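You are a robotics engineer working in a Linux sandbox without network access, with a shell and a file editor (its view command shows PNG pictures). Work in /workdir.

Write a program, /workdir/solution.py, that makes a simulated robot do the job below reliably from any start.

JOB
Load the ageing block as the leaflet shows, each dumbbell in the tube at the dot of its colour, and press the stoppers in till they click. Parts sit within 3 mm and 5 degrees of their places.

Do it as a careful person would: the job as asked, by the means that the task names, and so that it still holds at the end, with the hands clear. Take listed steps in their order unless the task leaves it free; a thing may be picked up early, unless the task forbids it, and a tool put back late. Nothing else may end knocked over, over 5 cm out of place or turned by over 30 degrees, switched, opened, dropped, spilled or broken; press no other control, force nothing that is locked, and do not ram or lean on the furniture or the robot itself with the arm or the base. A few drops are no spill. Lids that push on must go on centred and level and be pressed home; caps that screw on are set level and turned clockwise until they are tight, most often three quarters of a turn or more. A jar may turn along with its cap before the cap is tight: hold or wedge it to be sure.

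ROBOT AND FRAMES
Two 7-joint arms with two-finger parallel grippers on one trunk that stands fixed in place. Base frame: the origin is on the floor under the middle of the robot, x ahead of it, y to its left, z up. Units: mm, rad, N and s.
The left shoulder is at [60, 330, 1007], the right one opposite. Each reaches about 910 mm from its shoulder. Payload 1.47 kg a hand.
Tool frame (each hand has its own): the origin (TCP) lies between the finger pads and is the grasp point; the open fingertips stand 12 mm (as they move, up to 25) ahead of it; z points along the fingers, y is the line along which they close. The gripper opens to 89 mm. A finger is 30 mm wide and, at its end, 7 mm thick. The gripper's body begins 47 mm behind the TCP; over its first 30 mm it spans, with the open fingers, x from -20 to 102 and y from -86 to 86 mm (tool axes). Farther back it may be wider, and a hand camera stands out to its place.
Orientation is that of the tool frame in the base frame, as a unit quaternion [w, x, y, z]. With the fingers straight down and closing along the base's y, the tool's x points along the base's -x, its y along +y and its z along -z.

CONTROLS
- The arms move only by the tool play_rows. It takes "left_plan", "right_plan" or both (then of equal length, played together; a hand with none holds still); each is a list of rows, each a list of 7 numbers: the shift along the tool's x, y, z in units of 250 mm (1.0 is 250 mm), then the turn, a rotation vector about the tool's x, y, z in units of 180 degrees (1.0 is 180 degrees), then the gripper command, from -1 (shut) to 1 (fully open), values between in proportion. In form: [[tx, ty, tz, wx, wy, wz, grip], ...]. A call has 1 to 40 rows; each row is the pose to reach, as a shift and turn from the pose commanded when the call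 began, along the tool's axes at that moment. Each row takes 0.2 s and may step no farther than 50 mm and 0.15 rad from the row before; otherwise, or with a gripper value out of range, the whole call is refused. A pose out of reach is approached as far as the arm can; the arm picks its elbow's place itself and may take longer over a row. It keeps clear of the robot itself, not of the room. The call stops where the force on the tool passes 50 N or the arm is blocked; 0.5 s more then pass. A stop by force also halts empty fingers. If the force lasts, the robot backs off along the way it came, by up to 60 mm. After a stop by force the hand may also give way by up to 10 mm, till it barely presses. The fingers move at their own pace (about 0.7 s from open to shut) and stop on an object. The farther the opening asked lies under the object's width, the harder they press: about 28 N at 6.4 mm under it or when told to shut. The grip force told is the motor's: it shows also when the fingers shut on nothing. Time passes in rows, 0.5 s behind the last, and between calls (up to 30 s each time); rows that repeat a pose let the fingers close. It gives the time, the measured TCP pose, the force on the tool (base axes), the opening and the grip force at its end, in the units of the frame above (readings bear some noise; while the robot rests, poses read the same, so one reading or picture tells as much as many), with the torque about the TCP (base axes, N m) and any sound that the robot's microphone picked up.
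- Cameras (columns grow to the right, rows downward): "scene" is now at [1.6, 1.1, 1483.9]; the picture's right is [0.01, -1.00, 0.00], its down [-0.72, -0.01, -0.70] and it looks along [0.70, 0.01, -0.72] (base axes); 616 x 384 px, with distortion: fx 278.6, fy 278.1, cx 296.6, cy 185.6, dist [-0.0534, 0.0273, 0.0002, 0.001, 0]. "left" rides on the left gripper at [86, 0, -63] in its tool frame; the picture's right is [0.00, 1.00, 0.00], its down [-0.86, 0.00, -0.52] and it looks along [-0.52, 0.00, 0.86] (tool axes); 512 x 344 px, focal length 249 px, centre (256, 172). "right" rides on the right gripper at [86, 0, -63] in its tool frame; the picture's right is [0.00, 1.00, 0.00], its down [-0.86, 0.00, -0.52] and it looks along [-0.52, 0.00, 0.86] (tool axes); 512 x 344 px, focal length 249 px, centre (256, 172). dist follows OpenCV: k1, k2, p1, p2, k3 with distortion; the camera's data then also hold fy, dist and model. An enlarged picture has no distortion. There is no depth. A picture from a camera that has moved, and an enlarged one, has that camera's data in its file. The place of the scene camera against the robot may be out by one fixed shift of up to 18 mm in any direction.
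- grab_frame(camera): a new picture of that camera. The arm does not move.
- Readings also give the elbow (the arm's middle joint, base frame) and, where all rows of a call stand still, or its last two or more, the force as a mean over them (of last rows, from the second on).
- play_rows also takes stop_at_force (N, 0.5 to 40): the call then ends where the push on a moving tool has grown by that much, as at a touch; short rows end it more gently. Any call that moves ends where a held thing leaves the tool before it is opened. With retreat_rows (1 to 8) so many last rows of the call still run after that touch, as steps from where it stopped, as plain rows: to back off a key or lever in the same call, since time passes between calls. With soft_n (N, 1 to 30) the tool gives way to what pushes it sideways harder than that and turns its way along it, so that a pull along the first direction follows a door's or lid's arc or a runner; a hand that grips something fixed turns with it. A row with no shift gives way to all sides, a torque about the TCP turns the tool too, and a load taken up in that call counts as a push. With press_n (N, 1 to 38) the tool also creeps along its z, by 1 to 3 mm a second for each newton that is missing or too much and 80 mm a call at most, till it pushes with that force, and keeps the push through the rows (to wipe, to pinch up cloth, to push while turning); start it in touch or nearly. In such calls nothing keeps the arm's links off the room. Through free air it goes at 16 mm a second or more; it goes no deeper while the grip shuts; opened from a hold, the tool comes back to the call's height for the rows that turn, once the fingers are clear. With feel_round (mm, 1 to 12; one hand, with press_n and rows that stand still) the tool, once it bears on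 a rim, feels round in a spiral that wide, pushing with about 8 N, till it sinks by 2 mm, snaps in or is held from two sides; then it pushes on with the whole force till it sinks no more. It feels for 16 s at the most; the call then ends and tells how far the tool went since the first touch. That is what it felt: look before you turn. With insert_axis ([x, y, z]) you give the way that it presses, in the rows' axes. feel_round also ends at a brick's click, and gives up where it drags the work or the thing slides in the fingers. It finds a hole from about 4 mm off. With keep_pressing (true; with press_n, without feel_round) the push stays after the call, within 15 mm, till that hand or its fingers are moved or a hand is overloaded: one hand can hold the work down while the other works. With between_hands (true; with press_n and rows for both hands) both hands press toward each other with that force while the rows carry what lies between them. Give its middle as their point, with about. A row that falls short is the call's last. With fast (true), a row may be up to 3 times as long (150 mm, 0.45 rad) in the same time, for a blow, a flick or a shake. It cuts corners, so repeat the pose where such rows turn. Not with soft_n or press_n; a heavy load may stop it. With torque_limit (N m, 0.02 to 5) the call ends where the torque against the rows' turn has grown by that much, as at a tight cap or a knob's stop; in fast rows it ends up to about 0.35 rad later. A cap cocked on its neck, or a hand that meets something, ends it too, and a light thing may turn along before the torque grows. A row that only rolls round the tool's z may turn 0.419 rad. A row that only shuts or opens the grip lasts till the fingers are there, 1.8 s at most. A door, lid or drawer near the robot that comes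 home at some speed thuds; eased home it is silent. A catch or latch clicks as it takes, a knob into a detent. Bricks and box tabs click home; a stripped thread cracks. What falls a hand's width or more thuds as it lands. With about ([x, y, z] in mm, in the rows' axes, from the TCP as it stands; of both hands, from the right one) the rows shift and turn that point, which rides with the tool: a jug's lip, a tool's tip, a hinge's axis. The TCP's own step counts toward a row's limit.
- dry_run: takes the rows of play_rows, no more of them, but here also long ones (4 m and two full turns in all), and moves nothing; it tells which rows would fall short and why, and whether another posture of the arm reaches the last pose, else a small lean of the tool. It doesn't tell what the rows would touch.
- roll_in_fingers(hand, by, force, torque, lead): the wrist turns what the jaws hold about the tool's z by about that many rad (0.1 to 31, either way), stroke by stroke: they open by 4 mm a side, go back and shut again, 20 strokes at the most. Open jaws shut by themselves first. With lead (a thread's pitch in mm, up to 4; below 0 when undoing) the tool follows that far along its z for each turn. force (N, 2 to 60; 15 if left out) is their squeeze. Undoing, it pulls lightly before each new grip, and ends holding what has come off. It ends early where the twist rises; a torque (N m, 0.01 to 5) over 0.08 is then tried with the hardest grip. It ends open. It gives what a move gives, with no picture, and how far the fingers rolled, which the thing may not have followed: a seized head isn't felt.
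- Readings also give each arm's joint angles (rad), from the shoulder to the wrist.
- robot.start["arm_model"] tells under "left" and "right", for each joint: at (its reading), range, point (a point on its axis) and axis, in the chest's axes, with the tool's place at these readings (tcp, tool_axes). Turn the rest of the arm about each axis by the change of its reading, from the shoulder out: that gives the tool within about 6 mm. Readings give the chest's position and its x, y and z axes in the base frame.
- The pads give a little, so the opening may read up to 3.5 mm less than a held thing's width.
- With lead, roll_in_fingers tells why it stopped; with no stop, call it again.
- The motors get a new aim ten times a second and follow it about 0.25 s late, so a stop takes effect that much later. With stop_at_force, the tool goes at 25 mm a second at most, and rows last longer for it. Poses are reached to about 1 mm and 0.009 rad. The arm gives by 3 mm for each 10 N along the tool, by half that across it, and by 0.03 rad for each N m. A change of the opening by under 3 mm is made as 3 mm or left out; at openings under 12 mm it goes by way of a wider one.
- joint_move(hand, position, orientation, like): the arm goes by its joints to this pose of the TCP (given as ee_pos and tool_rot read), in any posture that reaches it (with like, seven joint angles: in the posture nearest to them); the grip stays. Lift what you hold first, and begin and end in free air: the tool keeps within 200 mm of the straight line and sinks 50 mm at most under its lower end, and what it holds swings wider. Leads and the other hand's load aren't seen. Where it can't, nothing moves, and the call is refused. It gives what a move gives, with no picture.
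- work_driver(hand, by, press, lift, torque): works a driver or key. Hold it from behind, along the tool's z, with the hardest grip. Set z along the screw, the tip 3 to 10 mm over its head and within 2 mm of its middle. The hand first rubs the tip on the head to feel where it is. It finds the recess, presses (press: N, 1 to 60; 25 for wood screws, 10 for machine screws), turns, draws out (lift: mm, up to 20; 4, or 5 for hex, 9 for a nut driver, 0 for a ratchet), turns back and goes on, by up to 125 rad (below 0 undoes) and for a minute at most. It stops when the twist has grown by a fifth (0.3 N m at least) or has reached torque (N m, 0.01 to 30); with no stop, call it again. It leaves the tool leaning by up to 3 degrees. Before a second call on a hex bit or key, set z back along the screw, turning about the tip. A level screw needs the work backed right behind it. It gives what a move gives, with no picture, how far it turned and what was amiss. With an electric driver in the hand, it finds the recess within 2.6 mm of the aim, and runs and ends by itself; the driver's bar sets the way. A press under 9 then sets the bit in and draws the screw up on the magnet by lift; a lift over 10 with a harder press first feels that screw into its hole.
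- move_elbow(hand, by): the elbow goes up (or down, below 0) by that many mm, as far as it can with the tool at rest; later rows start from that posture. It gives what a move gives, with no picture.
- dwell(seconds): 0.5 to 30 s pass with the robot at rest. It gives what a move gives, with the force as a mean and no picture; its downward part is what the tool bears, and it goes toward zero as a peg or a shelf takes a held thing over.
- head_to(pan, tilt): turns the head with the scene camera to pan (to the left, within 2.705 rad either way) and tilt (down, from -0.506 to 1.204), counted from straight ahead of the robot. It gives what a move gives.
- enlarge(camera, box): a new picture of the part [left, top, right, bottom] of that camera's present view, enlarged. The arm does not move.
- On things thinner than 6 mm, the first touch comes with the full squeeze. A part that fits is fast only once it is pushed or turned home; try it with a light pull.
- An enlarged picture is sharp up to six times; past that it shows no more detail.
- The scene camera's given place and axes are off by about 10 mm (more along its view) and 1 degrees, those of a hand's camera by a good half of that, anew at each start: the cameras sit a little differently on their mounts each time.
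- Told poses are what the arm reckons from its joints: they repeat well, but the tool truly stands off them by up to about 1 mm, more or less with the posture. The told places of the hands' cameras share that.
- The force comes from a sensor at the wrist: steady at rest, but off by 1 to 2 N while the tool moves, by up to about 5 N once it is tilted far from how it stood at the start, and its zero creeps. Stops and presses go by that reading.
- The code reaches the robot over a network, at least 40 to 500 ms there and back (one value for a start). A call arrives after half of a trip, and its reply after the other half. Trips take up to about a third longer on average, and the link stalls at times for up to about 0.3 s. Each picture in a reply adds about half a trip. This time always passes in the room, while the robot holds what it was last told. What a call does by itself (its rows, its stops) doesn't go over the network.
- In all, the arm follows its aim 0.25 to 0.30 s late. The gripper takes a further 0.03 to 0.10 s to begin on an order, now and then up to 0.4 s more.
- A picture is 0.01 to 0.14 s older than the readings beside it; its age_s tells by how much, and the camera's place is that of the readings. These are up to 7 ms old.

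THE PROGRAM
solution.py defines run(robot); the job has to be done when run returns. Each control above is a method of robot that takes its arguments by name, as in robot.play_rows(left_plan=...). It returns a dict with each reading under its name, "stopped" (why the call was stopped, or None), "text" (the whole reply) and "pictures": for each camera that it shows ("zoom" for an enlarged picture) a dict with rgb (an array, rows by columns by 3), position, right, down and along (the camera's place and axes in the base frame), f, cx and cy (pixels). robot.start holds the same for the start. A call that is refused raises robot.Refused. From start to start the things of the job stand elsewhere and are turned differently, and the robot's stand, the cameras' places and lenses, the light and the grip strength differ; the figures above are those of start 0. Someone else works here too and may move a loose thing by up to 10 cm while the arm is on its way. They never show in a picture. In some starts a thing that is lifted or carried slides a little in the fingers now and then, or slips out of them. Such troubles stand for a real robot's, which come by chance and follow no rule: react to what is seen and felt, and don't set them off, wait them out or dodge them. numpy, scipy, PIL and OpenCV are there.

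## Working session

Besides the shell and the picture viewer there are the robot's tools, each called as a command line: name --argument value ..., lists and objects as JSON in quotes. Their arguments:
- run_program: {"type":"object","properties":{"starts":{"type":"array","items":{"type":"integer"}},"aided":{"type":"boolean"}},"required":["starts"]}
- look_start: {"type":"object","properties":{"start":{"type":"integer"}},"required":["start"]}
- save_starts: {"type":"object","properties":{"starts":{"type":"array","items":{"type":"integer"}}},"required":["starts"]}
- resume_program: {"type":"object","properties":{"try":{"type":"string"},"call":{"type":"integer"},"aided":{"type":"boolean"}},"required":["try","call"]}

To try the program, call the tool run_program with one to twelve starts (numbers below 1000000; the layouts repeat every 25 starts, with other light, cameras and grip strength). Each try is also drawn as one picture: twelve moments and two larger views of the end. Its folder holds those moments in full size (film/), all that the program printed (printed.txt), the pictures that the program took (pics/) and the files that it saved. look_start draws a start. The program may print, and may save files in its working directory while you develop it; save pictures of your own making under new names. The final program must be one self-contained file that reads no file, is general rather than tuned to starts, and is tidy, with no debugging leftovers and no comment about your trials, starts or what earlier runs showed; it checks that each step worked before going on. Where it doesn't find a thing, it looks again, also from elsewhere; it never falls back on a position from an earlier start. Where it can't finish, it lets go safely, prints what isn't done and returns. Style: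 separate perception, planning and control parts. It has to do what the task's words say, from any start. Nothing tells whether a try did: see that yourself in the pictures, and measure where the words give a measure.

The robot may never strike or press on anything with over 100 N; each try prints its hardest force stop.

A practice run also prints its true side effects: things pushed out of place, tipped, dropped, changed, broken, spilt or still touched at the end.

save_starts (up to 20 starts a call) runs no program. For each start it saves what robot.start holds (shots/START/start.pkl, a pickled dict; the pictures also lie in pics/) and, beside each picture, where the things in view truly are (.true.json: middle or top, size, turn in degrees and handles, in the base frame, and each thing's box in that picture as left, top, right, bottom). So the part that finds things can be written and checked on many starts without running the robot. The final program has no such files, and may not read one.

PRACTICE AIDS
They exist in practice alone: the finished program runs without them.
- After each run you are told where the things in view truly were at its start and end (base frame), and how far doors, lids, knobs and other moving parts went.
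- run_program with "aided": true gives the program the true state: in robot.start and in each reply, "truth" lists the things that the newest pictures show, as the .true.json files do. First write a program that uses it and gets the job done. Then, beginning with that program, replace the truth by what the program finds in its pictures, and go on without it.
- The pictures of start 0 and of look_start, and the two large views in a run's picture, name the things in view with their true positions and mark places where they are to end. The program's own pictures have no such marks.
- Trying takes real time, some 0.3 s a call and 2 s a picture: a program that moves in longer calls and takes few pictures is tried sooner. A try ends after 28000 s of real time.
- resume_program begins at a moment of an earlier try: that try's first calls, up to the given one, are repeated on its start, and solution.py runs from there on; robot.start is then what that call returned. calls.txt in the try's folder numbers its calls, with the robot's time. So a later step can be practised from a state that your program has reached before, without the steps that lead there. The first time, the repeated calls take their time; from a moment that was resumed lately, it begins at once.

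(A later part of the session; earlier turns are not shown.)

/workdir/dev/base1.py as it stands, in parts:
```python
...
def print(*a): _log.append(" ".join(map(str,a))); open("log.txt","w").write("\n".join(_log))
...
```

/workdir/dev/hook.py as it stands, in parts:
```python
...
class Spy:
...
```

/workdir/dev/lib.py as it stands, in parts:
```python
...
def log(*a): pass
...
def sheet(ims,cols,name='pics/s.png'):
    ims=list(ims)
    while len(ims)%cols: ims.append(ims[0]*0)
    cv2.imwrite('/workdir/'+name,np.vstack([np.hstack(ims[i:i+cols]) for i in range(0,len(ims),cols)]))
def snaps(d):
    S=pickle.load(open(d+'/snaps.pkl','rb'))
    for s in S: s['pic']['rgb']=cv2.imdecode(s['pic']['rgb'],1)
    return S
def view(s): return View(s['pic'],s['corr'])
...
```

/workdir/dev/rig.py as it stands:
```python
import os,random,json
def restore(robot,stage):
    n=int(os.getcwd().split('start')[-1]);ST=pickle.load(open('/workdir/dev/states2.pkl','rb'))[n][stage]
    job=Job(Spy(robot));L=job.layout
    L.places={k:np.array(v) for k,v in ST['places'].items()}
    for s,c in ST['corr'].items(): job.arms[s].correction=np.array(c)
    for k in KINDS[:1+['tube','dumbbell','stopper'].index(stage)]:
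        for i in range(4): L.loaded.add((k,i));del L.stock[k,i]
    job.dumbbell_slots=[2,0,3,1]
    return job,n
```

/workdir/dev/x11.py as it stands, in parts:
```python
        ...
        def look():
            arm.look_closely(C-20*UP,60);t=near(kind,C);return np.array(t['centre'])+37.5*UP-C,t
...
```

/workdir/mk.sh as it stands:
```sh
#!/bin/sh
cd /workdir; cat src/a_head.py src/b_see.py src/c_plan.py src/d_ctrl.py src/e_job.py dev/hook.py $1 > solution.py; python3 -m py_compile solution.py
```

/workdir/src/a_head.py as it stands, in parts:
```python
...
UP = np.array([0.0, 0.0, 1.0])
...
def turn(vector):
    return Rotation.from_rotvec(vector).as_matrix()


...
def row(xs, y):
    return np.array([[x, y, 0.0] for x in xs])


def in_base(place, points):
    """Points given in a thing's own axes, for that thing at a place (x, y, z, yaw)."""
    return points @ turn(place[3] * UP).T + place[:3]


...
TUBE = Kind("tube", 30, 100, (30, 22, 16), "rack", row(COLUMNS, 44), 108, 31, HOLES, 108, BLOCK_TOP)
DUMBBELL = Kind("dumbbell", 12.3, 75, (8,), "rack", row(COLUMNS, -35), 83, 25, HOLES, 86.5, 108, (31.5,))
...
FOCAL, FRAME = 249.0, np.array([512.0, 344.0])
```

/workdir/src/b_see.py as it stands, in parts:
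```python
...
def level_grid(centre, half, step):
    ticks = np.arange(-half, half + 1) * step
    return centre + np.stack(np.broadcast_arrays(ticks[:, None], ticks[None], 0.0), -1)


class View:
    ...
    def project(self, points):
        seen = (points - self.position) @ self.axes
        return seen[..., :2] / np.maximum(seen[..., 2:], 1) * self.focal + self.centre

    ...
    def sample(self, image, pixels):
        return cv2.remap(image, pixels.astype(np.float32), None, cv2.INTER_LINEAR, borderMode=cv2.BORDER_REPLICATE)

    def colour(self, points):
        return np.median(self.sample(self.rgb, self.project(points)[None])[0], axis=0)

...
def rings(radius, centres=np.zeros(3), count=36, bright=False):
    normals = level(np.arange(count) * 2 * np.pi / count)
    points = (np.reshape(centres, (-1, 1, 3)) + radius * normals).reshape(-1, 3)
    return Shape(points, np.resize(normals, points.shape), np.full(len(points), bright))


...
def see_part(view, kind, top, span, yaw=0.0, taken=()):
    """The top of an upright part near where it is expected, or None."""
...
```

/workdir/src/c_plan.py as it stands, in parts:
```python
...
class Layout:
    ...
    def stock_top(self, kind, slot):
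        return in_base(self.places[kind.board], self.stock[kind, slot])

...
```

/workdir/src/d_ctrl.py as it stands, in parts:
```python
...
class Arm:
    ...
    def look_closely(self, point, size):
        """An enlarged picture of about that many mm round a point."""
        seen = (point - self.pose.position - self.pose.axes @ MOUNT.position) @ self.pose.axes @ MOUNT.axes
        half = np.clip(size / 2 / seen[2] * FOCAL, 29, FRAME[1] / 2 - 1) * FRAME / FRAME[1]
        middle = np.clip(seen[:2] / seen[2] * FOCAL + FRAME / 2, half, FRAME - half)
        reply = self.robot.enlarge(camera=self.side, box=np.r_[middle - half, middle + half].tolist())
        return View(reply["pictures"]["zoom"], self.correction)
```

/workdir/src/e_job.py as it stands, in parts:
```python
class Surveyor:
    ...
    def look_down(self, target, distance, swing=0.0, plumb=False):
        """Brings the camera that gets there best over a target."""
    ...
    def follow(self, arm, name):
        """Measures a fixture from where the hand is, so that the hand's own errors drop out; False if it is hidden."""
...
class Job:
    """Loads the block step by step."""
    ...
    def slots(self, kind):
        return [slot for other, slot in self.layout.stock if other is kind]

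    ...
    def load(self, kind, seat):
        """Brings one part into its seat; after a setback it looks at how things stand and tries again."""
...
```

```bash
cd /workdir; cat >> dev/rig.py <<'EOF'
def restore_at(robot,d,clock,loaded):
    S=[s for s in pickle.load(open('/workdir/runs/'+d+'/snaps.pkl','rb')) if s['clock']<=clock]
    job=Job(Spy(robot));L=job.layout;L.places={k:np.array(v) for k,v in S[-1]['places'].items()}
    for s in S: job.arms[s['side']].correction=s['corr']
    job.dumbbell_slots=[2,0,3,1]
    for k,i in loaded: L.loaded.add((k,i));del L.stock[k,job.dumbbell_slots[i] if k is DUMBBELL else i]
    return job
EOF
grep "placed dumbbell" runs/060_start132/log.txt
cat > dev/x15.py <<'EOF'
def run(robot):
    job=restore_at(robot,'060_start132',635,[(TUBE,k) for k in range(4)]+[(DUMBBELL,0),(DUMBBELL,2)]);L=job.layout
    p=np.array([687,285,833.]);arm=job.surveyor.look_down(p,150,plumb=True);arm.look();arm.look_closely(p,100)
    p=L.stock_top(DUMBBELL,0)-58*UP;arm=job.surveyor.look_down(p,150,plumb=True);job.surveyor.follow(arm,'rack');arm.look_closely(p,40)
    pickle.dump(G['snaps'],open('snaps.pkl','wb'))
    print(json.dumps({k:v for k,v in robot.start.get('arm_model',{}).get('left',{}).items()})[:1500])
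EOF
./mk.sh "dev/rig.py dev/x15.py"
```

```text
 515.4   placed dumbbell 3 (array([ 0.61, -1.75, -0.54]), 0, -1)
 593.8   placed dumbbell 2 (array([-0.63,  0.09, -0.54]), 0, 0)
 882.2   placed dumbbell 0 (array([ 3.43, -0.68, -0.54]), 6, 0)
```

resume_program --try "runs/060_start132" --call 364 --aided true

```text
start 132: the program ran to its end; ended at 651 s after 12 calls; force stops 0; side effects: none; picture: runs/076_start132/film.png
truly, at the start (base frame, mm): ageing block middle [627.0, 96.0, 855.0], turned -105.0 degrees; ageing tube middle [721.0, 502.0, 888.0], turned -78.0 degrees; vent pipe middle [667.0, -123.0, 873.0], turned -97.0 degrees; ageing tube middle [732.0, 449.0, 888.0], turned -78.0 degrees; small dumbbell middle [643.0, 486.0, 875.0], turned -78.0 degrees; vent pipe middle [662.0, -166.0, 873.0], turned -97.0 degrees; ageing tube middle [742.0, 396.0, 888.0], turned -78.0 degrees; vent pipe middle [657.0, -210.0, 873.0], turned -97.0 degrees; ageing tube middle [753.0, 343.0, 888.0], turned -78.0 degrees; vent pipe middle [652.0, -254.0, 873.0], turned -97.0 degrees; dial thermometer middle [647.0, -298.0, 875.0], turned -97.0 degrees; stopper middle [590.0, -123.0, 851.0], turned -97.0 degrees; stopper middle [584.0, -176.0, 851.0], turned -97.0 degrees; stopper middle [578.0, -230.0, 851.0], turned -97.0 degrees; stopper middle [572.0, -284.0, 851.0], turned -97.0 degrees; guide bar middle [604.0, 785.0, 851.0], turned -90.0 degrees
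truly, at the end (base frame, mm): ageing block middle [627.0, 96.0, 855.0], turned -105.0 degrees; ageing tube middle [634.0, 91.0, 888.0], turned -69.0 degrees; small dumbbell middle [665.0, 380.0, 875.0], turned -78.0 degrees; vent pipe middle [667.0, -123.0, 873.0], turned -97.0 degrees; ageing tube middle [621.0, 44.0, 888.0], turned -109.0 degrees; vent pipe middle [662.0, -166.0, 873.0], turned -97.0 degrees; ageing tube middle [647.0, 141.0, 888.0], turned -99.0 degrees; vent pipe middle [657.0, -210.0, 873.0], turned -97.0 degrees; ageing tube middle [661.0, 188.0, 888.0], turned -113.0 degrees; vent pipe middle [652.0, -254.0, 873.0], turned -97.0 degrees; dial thermometer middle [647.0, -298.0, 875.0], turned -97.0 degrees; stopper middle [590.0, -123.0, 851.0], turned -97.0 degrees; stopper middle [584.0, -176.0, 851.0], turned -97.0 degrees; stopper middle [578.0, -230.0, 851.0], turned -97.0 degrees; stopper middle [572.0, -284.0, 851.0], turned -97.0 degrees; parts board middle [694.0, 413.0, 845.0], turned -78.0 degrees
{"at": [-0.39357, -0.28257, -0.4016, 1.92091, -0.10926, 1.48248, 2.37051], "range": [[-3.05433, 3.05433], [-2.02458, 2.05949], [-3.05433, 3.05433], [-0.05236, 3.15905], [-3.05433, 3.05433], [-1.65806, 3.10669], [-3.05433, 3.05433]], "point": [[60.0, 330.0, 0.0], [60.0, 330.0, 0.0], [-15.4, 298.7, 281.4], [19.5, 335.4, 294.9], [263.2, 584.0, 341.3], [263.2, 584.0, 341.3], [317.7, 636.9, 244.3]], "axis": [[0.0, 0.0, -1.0], [-0.3835, 0.9235, 0.0], [0.2575, 0.1069, -0.9604], [-0.6997, 0.7061, -0.109], [-0.7143, -0.6942, 0.0884], [-0.697, 0.7171, -0.0004], [-0.0001, 0.0004, 1.0]], "slides": [false, false, false, false, false, false, false], "tcp": [317.7, 636.9, 94.5], "tool_axes": [[-1.0, -0.0001, -0.0001], [-0.0001, 1.0, -0.0004], [0.0001, -0.0004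, -1.0]]}
```

```bash
cd /workdir; cat > /tmp/v.py <<'EOF'
exec(open('dev/lib.py').read())
S=snaps(sorted(glob.glob('runs/*'))[-1])
ims=[]
for s,c,yaw,half,step in((S[1],np.array([687,285,833.]),np.radians(-82),350,.15),(S[3],None,None,350,.05)):
    v=view(s)
    if c is None: P=s['places']['rack'];c=in_base(P,DUMBBELL.slots[0]+24.5*UP);yaw=P[3]
    g=c+level_grid(np.zeros(3),half,step)@turn(yaw*UP).T
    im=np.ascontiguousarray(v.sample(v.rgb,v.project(g))[...,::-1].astype('u1').transpose(1,0,2))
    for k in range(0,701,100): cv2.line(im,(k+50,0),(k+50,12),(0,255,0));cv2.line(im,(0,k+50),(12,k+50),(0,255,0))
    ims.append(im)
sheet(ims,2)
EOF
python3 /tmp/v.py; python3 -c "
import pickle
s=pickle.load(open('/workdir/shots/0/start.pkl','rb'));m=s['arm_model']['left'];print([j['range'] for j in m['joints']] if 'joints' in m else m)" | cut -c1-400
```

```text
{'at': [-0.47665, -0.27192, -0.37298, 1.87728, -0.09809, 1.51983, 2.31291], 'range': [[-3.05433, 3.05433], [-2.02458, 2.05949], [-3.05433, 3.05433], [-0.05236, 3.15905], [-3.05433, 3.05433], [-1.65806, 3.10669], [-3.05433, 3.05433]], 'point': [[60.0, 330.0, 0.0], [60.0, 330.0, 0.0], [-9.9, 293.9, 282.2], [23.1, 332.5, 295.4], [250.6, 593.4, 354.5], [250.6, 593.4, 354.5], [301.7, 649.5, 257.5]], 'a
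```

View /workdir/pics/s.png

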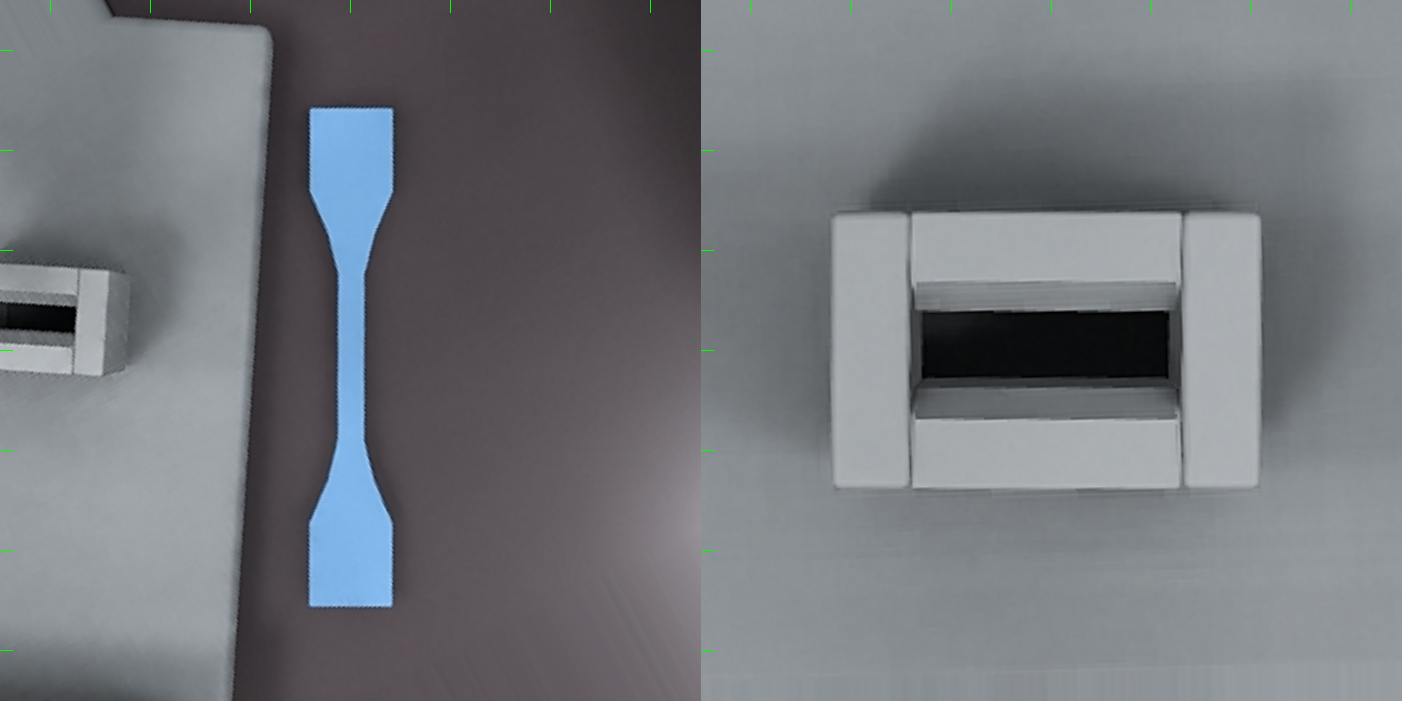

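```bash
cd /workdir; cp -r src src_old4; cat > /tmp/v.py <<'EOF'
exec(open('dev/lib.py').read())
for d in sorted(glob.glob('runs/060_*')+glob.glob('runs/025_start58')+glob.glob('runs/025_start61')):
    out=[]
    for s in snaps(d):
        if 'load:dumb' in s['tag'] and s['tag'].endswith('locate') and 'rack' in s['places']:
            v=view(s);P=s['places']['rack'];T=in_base(P,DUMBBELL.slots+83*UP);px=v.project(T);top=T[np.linalg.norm(px-FRAME/2,axis=1).argmin()]
            p=see_part(v,DUMBBELL,top,6,P[3])
            if p is None: out.append('-');continue
            a=np.log(v.colour(in_base(np.r_[p,P[3]],row(np.linspace(-4,4,9),0)))+20);b=np.log(v.colour(rings(12,p).points)+20)
            out.append('%.2f/%.2f/%.2f'%(np.ptp(a),np.ptp(a-b),np.mean(a-b)))
    print(d[5:],*out)
EOF
python3 /tmp/v.py
```

```text
025_start58 0.40/0.38/0.25 0.44/0.52/-0.09 - 1.13/1.04/-0.13 - - - - - - - - 0.33/0.35/-0.40 -
025_start61 0.36/0.38/0.18 0.49/0.51/-0.08 1.07/1.05/-0.16 - - - - - - - - 0.38/0.37/-0.44
060_start126 0.29/0.33/0.67 0.57/0.39/0.66 0.97/1.05/-0.10 0.42/0.37/-0.37
060_start127 0.39/0.28/0.11 0.98/1.02/0.04 0.52/0.51/-0.14 0.35/0.37/0.06
060_start128 0.28/0.30/0.82 0.54/0.48/0.72 0.71/0.78/0.08 0.44/0.39/-0.36
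060_start129 0.36/0.25/0.31 1.09/1.01/0.06 0.43/0.50/-0.15 0.41/0.38/0.02
060_start130 0.44/0.38/-0.31 0.99/1.05/-0.07 0.57/0.50/-0.03 0.32/0.36/0.14
060_start131 0.32/0.39/0.21 0.56/0.45/-0.02 1.00/1.03/-0.14 0.44/0.37/-0.37
060_start132 0.41/0.38/-0.38 0.98/1.04/-0.16 0.58/0.52/-0.09 0.06/0.01/-1.49 - 0.06/0.01/-1.50 0.07/0.01/-1.60 0.06/0.01/-1.50 0.04/0.02/0.21 0.08/0.01/-1.46 0.34/0.38/0.05
060_start133 0.31/0.36/0.28 0.51/0.47/-0.05 1.03/1.03/-0.16 0.43/0.38/-0.42
```

```bash
cd /workdir && ls && wc -l src/* && cat src/a_head.py src/b_see.py
```

```text
__pycache__
dev
final.sh
mk.sh
pics
runs
shots
solution.py
src
src_old1
src_old2
src_old3
src_old4
start0
tools_sheet.py
  129 src/a_head.py
  262 src/b_see.py
  259 src/c_plan.py
  159 src/d_ctrl.py
  561 src/e_job.py
 1370 total
"""Loads the ageing block in the leaflet's order: tubes, dumbbells by colour, stoppers, vent pipes, thermometer.

Perception fits the outlines of the block, the boards and the parts to the pictures of the hand cameras.
Planning picks, for each part, the arm and the way of holding it that reach both its slot and its seat.
Control carries that out, checks each step by sight, feel or sound, and tries again after a setback.
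Lengths are in mm, angles in rad and forces in N; places are in the base frame unless said otherwise.
"""

import copy
import itertools
from contextlib import contextmanager, suppress
from dataclasses import dataclass, field, replace

import cv2
import numpy as np
from scipy import ndimage
from scipy.optimize import least_squares, linear_sum_assignment
from scipy.spatial.transform import Rotation

# ------------------------------------------------------------------ geometry

UP = np.array([0.0, 0.0, 1.0])
FLAT = np.array([1.0, 1.0, 0.0])


def turn(vector):
    return Rotation.from_rotvec(vector).as_matrix()


def turn_vector(matrix):
    return Rotation.from_matrix(matrix).as_rotvec()


def level(angle):
    """Horizontal unit vector(s) at an angle from the base's x axis."""
    return np.stack([np.cos(angle), np.sin(angle), np.zeros_like(angle)], axis=-1)


def wrapped(angle, period=2 * np.pi):
    return (angle + period / 2) % period - period / 2


def unit(vector):
    return vector / np.linalg.norm(vector)


def flat_distance(a, b):
    return np.linalg.norm((np.asarray(a) - b)[..., :2], axis=-1)


@dataclass(frozen=True)
class Pose:
    """A position, and a rotation whose columns are the x, y and z axes."""
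    position: np.ndarray
    axes: np.ndarray

    def shifted(self, shift):
        return Pose(self.position + shift, self.axes)

    def point(self, offset):
        return self.position + self.axes @ offset

    def at_height(self, height):
        return self.shifted((height - self.position[2]) * UP)

    @property
    def heading(self):
        """The way that a hand faces whose fingers close along a level line."""
        return np.arctan2(self.axes[0, 1], -self.axes[1, 1])

    def turned(self, vector, about):
        return Pose(about + turn(vector) @ (self.position - about), turn(vector) @ self.axes)

    def towards(self, other, share):
        swing = turn_vector(self.axes.T @ other.axes)
        return Pose(self.position + share * (other.position - self.position), self.axes @ turn(share * swing))


def row(xs, y):
    return np.array([[x, y, 0.0] for x in xs])


def in_base(place, points):
    """Points given in a thing's own axes, for that thing at a place (x, y, z, yaw)."""
    return points @ turn(place[3] * UP).T + place[:3]


# ------------------------------------------------------- the kit and the hand

@dataclass(frozen=True, eq=False)
class Kind:
    """One kind of part. Heights count from the bench; slots and seats lie in the axes of board and block.

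    `mouth` is the height of the opening that takes the part; `falls` are the heights over its seat at which
    it may be let go, where the fingers can't follow it all the way.
    """
    name: str
    width: float
    length: float
    grip_depths: tuple
    board: str
    slots: np.ndarray
    stock_top: float
    holder_top: float
    seats: np.ndarray
    seated_top: float
    mouth: float
    falls: tuple = (0,)


BLOCK_TOP = 50.0
BOARD_SIZE = np.array([220.0, 160.0])
HOLES = row((-98, -48, 2, 52), 8)
DOTS = row((-98, -48, 2, 52), -26)
COLUMNS = (-81, -27, 27, 81)

TUBE = Kind("tube", 30, 100, (30, 22, 16), "rack", row(COLUMNS, 44), 108, 31, HOLES, 108, BLOCK_TOP)
DUMBBELL = Kind("dumbbell", 12.3, 75, (8,), "rack", row(COLUMNS, -35), 83, 25, HOLES, 86.5, 108, (31.5,))
STOPPER = Kind("stopper", 34, 26, (11, 9), "tray", row(COLUMNS, -32), 34, 8, HOLES, 122.5, 108)
VENT = Kind("vent pipe", 7, 65, (17,), "tray", row((-90, -46, -2, 42), 44), 76, 41, HOLES, 159.5, 122.5)
THERMOMETER = Kind("thermometer", 36, 73, (10, 8), "tray", row((86,), 44), 82, 41, row((103.3,), 8), 82, BLOCK_TOP,
                   (0, 16, 33))
KINDS = (TUBE, DUMBBELL, STOPPER, VENT, THERMOMETER)
DUMBBELL_THICKNESS = 3.0

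SIDES = ("left", "right")
FULL_OPENING = 88.8
MOUNT = Pose(np.array([86.0, 0.0, -63.5]), np.array([[0, -0.8563, -0.5165], [1, 0, 0], [0, -0.5165, 0.8563]]))
FOCAL, FRAME = 249.0, np.array([512.0, 344.0])


# ---------------------------------------------------------------- perception

FAINT_EDGE = 0.012
LEANING_TOP = 9.2
ALL_ROUND = np.radians(np.arange(0, 360, 2.5))


def level_grid(centre, half, step):
    ticks = np.arange(-half, half + 1) * step
    return centre + np.stack(np.broadcast_arrays(ticks[:, None], ticks[None], 0.0), -1)


class View:
    """A picture, with the told place of its camera put right by a shift and a turn in the camera's axes."""

    def __init__(self, picture, correction=np.zeros(6)):
        self.rgb = np.asarray(picture["rgb"], np.float32)
        self.tones = np.log(self.rgb + 20)
        self.focal, self.centre = picture["f"], np.array([picture["cx"], picture["cy"]]) - 0.5
        axes = Rotation.from_matrix(np.column_stack([picture["right"], picture["down"], picture["along"]]))
        self.told = Pose(np.array(picture["position"], float), axes.as_matrix())
        self.correct(correction)

    def correct(self, correction):
        self.position = self.told.position + self.told.axes @ correction[:3]
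        self.axes = self.told.axes @ turn(correction[3:])

    def by_colour(self):
        """The same view with differences of mere brightness toned down."""
        view = copy.copy(self)
        view.tones = self.tones - 0.7 * self.tones.mean(-1, keepdims=True)
        return view

    def project(self, points):
        seen = (points - self.position) @ self.axes
        return seen[..., :2] / np.maximum(seen[..., 2:], 1) * self.focal + self.centre

    def shows(self, pixels, margin=2):
        return ((pixels > margin) & (pixels < np.array(self.rgb.shape[1::-1]) - 1 - margin)).all(-1)

    def sample(self, image, pixels):
        return cv2.remap(image, pixels.astype(np.float32), None, cv2.INTER_LINEAR, borderMode=cv2.BORDER_REPLICATE)

    def colour(self, points):
        return np.median(self.sample(self.rgb, self.project(points)[None])[0], axis=0)

    def edge_map(self, centre, half, step):
        """Edge directions (as doubled angles) on a level square round the centre, fading where edges are weak."""
        pixels = self.project(level_grid(centre, half, step))
        coarseness = step * self.focal / max(self.position[2] - centre[2], 50)
        plan = self.sample(cv2.GaussianBlur(self.tones, (0, 0), max(0.6 * coarseness, 0.6)), pixels)
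        slope = cv2.Scharr(plan, -1, 0, 1, scale=1 / 32) + 1j * cv2.Scharr(plan, -1, 1, 0, scale=1 / 32)
        power = (abs(slope) ** 2).mean(-1)
        around = cv2.GaussianBlur(power, (0, 0), 1.5)
        doubled = (slope ** 2).mean(-1) / (0.5 * (power + around) + FAINT_EDGE ** 2) * self.shows(pixels)
        return np.dstack([doubled.real, doubled.imag]).astype(np.float32)

    def edges(self, shape, reach):
        """For each point of a shape the nearest clear edge across it: its pixel, its normal and if there is one."""
        pixels = self.project(shape.points)
        tangent = self.project(shape.points + 0.5 * np.cross(UP, shape.normals)) - pixels
        tangent /= np.linalg.norm(tangent, axis=1, keepdims=True) + 1e-9
        normal = tangent @ [[0, -1], [1, 0]]
        normal *= np.sign((normal * (self.project(shape.points + 0.5 * shape.normals) - pixels)).sum(1))[:, None]
        ticks = np.arange(-int(reach) - 4, int(reach) + 4.1, 0.5)
        lines = pixels[:, None] + normal[:, None] * ticks[:, None]
        profile = np.mean([self.sample(self.rgb, lines + tangent[:, None] * k) for k in (-1.5, 0, 1.5)], 0)
        slope = ndimage.gaussian_filter1d(profile, 2, axis=1, order=1, mode="nearest") * 2
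        rise = np.where(shape.bright[:, None], -slope.mean(2), np.sqrt((slope ** 2).mean(2)))
        peaks = (rise >= np.roll(rise, 1, 1)) & (rise > np.roll(rise, -1, 1)) & (abs(ticks) <= reach) & (rise > 1)
        best = np.argmax(peaks * rise * np.exp(-(ticks / reach) ** 2), 1).clip(1, len(ticks) - 2)
        before, at, after = (rise[np.arange(len(best)), best + k] for k in (-1, 0, 1))
        offset = ticks[best] + 0.25 * (before - after) / np.minimum(before - 2 * at + after, -1e-6)
        return pixels + normal * offset[:, None], normal, peaks.any(1) & self.shows(pixels, reach + 2)


@dataclass(frozen=True)
class Shape:
    """Level outlines as points with outward normals; `bright` marks those that are brighter inside."""
    points: np.ndarray
    normals: np.ndarray
    bright: np.ndarray

    def __add__(self, other):
        return Shape(*map(np.concatenate, zip(vars(self).values(), vars(other).values())))

    def at(self, place, growth=0.0):
        """The shape at a place (x, y, z, yaw), its outlines moved outward by the growth."""
        points = self.points + self.normals * np.reshape(growth, (-1, 1))
        return Shape(in_base(place, points), self.normals @ turn(place[3] * UP).T, self.bright)


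def rings(radius, centres=np.zeros(3), count=36, bright=False):
    normals = level(np.arange(count) * 2 * np.pi / count)
    points = (np.reshape(centres, (-1, 1, 3)) + radius * normals).reshape(-1, 3)
    return Shape(points, np.resize(normals, points.shape), np.full(len(points), bright))


def boxes(length, width, centres=np.zeros(3), spacing=5.0, bright=False):
    points, normals = [], []
    for side, (out, along) in enumerate([(length, width), (width, length)] * 2):
        normal, count = level(side * np.pi / 2), max(int(along / spacing), 1)
        ticks = (np.arange(count) - (count - 1) / 2) * along / (count + 1)
        points += list(normal * out / 2 + np.cross(UP, normal) * ticks[:, None])
        normals += [normal] * count
    points = (np.reshape(centres, (-1, 1, 3)) + points).reshape(-1, 3)
    return Shape(points, np.resize(normals, points.shape), np.full(len(points), bright))


BLOCK_FACE = boxes(250, 80, BLOCK_TOP * UP, bright=True) + rings(9, DOTS + BLOCK_TOP * UP, 24)
BOARD = boxes(*BOARD_SIZE, 8 * UP) + boxes(90.5, 13, [-60, -72, 8])
FIXTURES = {"block": BLOCK_FACE + rings(16.3, HOLES + BLOCK_TOP * UP, 16),
            "rack": BOARD + boxes(210, 44, [0, 44, 30.5]) + boxes(21.5, 14, DUMBBELL.slots + 24.5 * UP, 3),
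            "tray": BOARD + boxes(210, 28, [0, 44, 41]) + rings(17, STOPPER.slots + 34 * UP, 12)}
DUMBBELL_FOOT = Shape(np.array([[1.2, y, 0] for y in range(-4, 6)] + [[1.2, 6.2, z] for z in range(2, 10)]),
                      np.repeat(np.eye(3)[:2], [10, 8], axis=0), np.full(18, False))
TOPS = {TUBE: rings(15, count=48) + rings(13, count=48) + rings(15.2, [-8 * UP, -16 * UP], 48),
        DUMBBELL: boxes(12.4, 3.1, spacing=0.6),
        STOPPER: rings(17, -UP, 48) + rings(5.65) + rings(4, -1.65 * UP),
        VENT: rings(3.5, count=24) + rings(1.8, count=24) + rings(7.5, -22 * UP, 24),
        THERMOMETER: rings(16.5, count=60, bright=True)}


def search(view, shape, centre, span, step, yaws=(0.0,), taken=()):
    """The place within a span of the centre, and off the taken ones, where the shape meets most edges; its score."""
    size = int(np.linalg.norm(shape.points[:, :2], axis=1).max() / step) + 2
    moves = int(span / step) + 1
    layers = {height: view.edge_map(centre + height * UP, size + moves, step) for height in set(shape.points[:, 2])}
    grid = level_grid(centre, moves, step)
    barred = np.any([flat_distance(grid, centre) > span] + [flat_distance(grid, other) < 15 for other in taken], 0)
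    best = (-np.inf, None)
    for yaw in yaws:
        turned, score = shape.at(np.array([0, 0, 0, yaw])), -2.0 * barred
        cells = np.round(turned.points[:, :2] / step).astype(int) + size
        doubled = level(2 * np.arctan2(turned.normals[:, 1], turned.normals[:, 0]))[:, :2]
        for height, edge_map in layers.items():
            pattern, own = np.zeros((2 * size + 1, 2 * size + 1, 2), np.float32), shape.points[:, 2] == height
            np.add.at(pattern, tuple(cells[own].T), doubled[own])
            score = score + cv2.matchTemplate(edge_map, pattern, cv2.TM_CCORR) / len(cells)
        if score.max() > best[0]:
            best = score.max(), np.r_[grid.reshape(-1, 3)[score.argmax()], yaw]
    return best[1], best[0]


def edge_misses(view, shape, edges):
    pixels, normals, found = edges
    return ((view.project(shape.points) - pixels) * normals).sum(1)[found]


def refine(view, shape, place, free=(0, 1, 3)):
    """Fits the free ones of x, y, z and yaw to the edges near the shape; the place and the share that fits."""
    freedom = np.eye(4)[list(free)] * [1, 1, 1, 0.01]
    change = np.zeros(len(free) + 1)
    for reach in (5, 3, 2):
        edges = view.edges(shape.at(place + change[1:] @ freedom, change[0]), reach)

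        def misses(trial):
            return np.r_[edge_misses(view, shape.at(place + trial[1:] @ freedom, trial[0]), edges),
                         trial[0] * 2, trial[1:] * 0.02]

        fit = least_squares(misses, change, loss="cauchy", f_scale=reach / 4)
        change = fit.x
    return place + change[1:] @ freedom, (abs(fit.fun[:-len(change)]) < 1).sum() / len(shape.points)


def calibrate(views, places):
    """From several views of the block: the correction of the camera's mount, the block's place and the misfit."""
    edges = [view.edges(BLOCK_FACE.at(place), 2.5) for view, place in zip(views, places)]
    start = np.r_[np.zeros(6), places[0], 0, 0, np.zeros(6 * len(views))]
    spread = np.r_[6, 6, 10, [0.012] * 3, 50, 50, 30, 1, 1, 1, np.tile([0.25] * 3 + [0.0007] * 3, len(views))]

    def misses(state):
        face, parts = BLOCK_FACE.at(state[6:10], np.where(BLOCK_FACE.bright, *state[10:12])), []
        for view, found, wobble in zip(views, edges, state[12:].reshape(-1, 6)):
            view.correct(state[:6] + wobble)
            parts.append(edge_misses(view, face, found))
        return np.concatenate(parts + [(state - start) / spread * 0.6])

    fit = least_squares(misses, start, loss="soft_l1", x_scale=spread)
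    fit = least_squares(misses, fit.x, loss="cauchy", f_scale=0.7, x_scale=spread)
    return fit.x[:6], fit.x[6:10], np.median(abs(fit.fun[:-len(start)]))


def match_colours(first, second):
    """For each colour of the first set the index of its like in the second."""
    hues = []
    for colours in (first, second):
        tones = np.log(np.array(colours) + 10)
        tones -= tones.mean(1, keepdims=True)
        tones -= tones.mean(0)
        hues.append(tones / np.linalg.norm(tones, axis=1, keepdims=True))
    return linear_sum_assignment(hues[0] @ hues[1].T, maximize=True)[1].tolist()


def see_fixture(view, name, spot):
    """The place of the block, the rack or the tray anywhere near a spot, or None."""
    rough, score = search(view, FIXTURES[name], spot, 170, 3, ALL_ROUND)
    place, share = refine(view, FIXTURES[name], rough)
    rivals = [search(view, shape, place[:3], 6, 3, [place[3]])[1] for other, shape in FIXTURES.items() if other != name]
    log('  see', name, place, '%.2f %.2f' % (score, share), np.array(rivals))
    return place if score > max(0.5, *rivals) and share > 0.55 else None


def follow_fixture(view, name, known):
    """Where a fixture is seen, at its known place or near it; None if the hand hides too much of it."""
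    rough, score = search(view, FIXTURES[name], known[:3], 6, 2, known[3] + np.radians([-2, 0, 2]))
    other, rival = search(view, FIXTURES[name], known[:3], 120, 2, known[3] + np.radians(np.arange(-30, 31, 2)))
    place, share = refine(view, FIXTURES[name], other if rival > score + 0.07 else rough)
    log('  track', name, place - known, '%.2f/%.2f %.2f' % (score, rival, share))
    return place if max(score, rival) > 0.42 and share > 0.3 else None


def see_part(view, kind, top, span, yaw=0.0, taken=()):
    """The top of an upright part near where it is expected, or None."""
    view = view.by_colour() if kind is DUMBBELL else view
    rough, score = search(view, TOPS[kind], top, span, 0.4 if span < 30 else 0.8, [yaw], taken)
    place, share = refine(view, TOPS[kind], rough, free=(0, 1))
    log('  locate', kind.name, place[:3] - top, '%.2f %.2f' % (score, share))
    return place[:3] if score > (0.42 if kind is TUBE else 0.62) and share > 0.3 else None


def see_dumbbell(view, middle):
    """Looking down a tube: how far the dumbbell's top and its foot are off the middle, or None.

    An upright one shows just its top. A leaning one shows a face as well, which ends dark on the tube's floor.
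    """
    grid = level_grid(np.zeros(3), 46, 0.25)
    inside = flat_distance(grid, 0) < 11.3
    tones = cv2.GaussianBlur(view.sample(view.tones, view.project(middle + grid)), (0, 0), 2)
    hues = (tones - tones.mean(-1, keepdims=True))[inside]
    hues -= np.median(hues, 0)
    strength = np.linalg.norm(hues, axis=1)
    own = hues[strength > np.percentile(strength, 93)].mean(0)
    patch = grid[inside][hues @ own > 0.55 * own @ own]
    offset, leans = patch.mean(0), len(patch) * 0.25 ** 2 > 1.65 * DUMBBELL.width * DUMBBELL_THICKNESS
    rough = offset * (LEANING_TOP / np.linalg.norm(offset) if leans else 1)
    place, score = search(view, TOPS[DUMBBELL], middle + rough, 1.5, 0.3, ALL_ROUND[:72])
    log('  dumbbell', own, offset, len(patch) / 16, '%.2f' % score, place[:3] - middle)
    if score + 2 * np.linalg.norm(own) < 1:
        return None
    if not leans:
        return offset, offset
    top, lean = place[:3] - middle, level(place[3] + np.pi / 2)
    lean *= np.sign(lean @ offset)
    floor = view.sample(view.tones, view.project(middle - DUMBBELL.length * UP + grid)).mean(-1)
    shade = cv2.GaussianBlur(floor, (0, 0), 1)[inside]
    heel = np.percentile(grid[inside][shade < (np.median(shade) + shade.min()) / 2] @ lean, 2)
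    return top, top - lean * max(top @ lean - heel - DUMBBELL_THICKNESS / 2, 4)


def see_foot(view, foot, heading):
    """The lower end of a dumbbell that hangs by its edges, or None. A finger may hide the edge nearer the camera."""
    yaw = heading + ((view.position - foot) @ level(heading) < 0) * np.pi
    ahead, aside, _ = (view.position - foot) @ turn(yaw * UP)
    mirror = [1, -np.copysign(1, aside), 1]
    shape = replace(DUMBBELL_FOOT, points=DUMBBELL_FOOT.points * mirror, normals=DUMBBELL_FOOT.normals * mirror)
    rough, score = search(view, shape, foot, 5.5, 0.25, [yaw])
    place, share = refine(view, shape, rough, free=(0, 1))
    log('  foot', place[:3] - foot, '%.0f %.2f %.2f' % (ahead, score, share))
    return place[:3] if ahead > 25 and score > 0.8 and share > 0.7 else None
```

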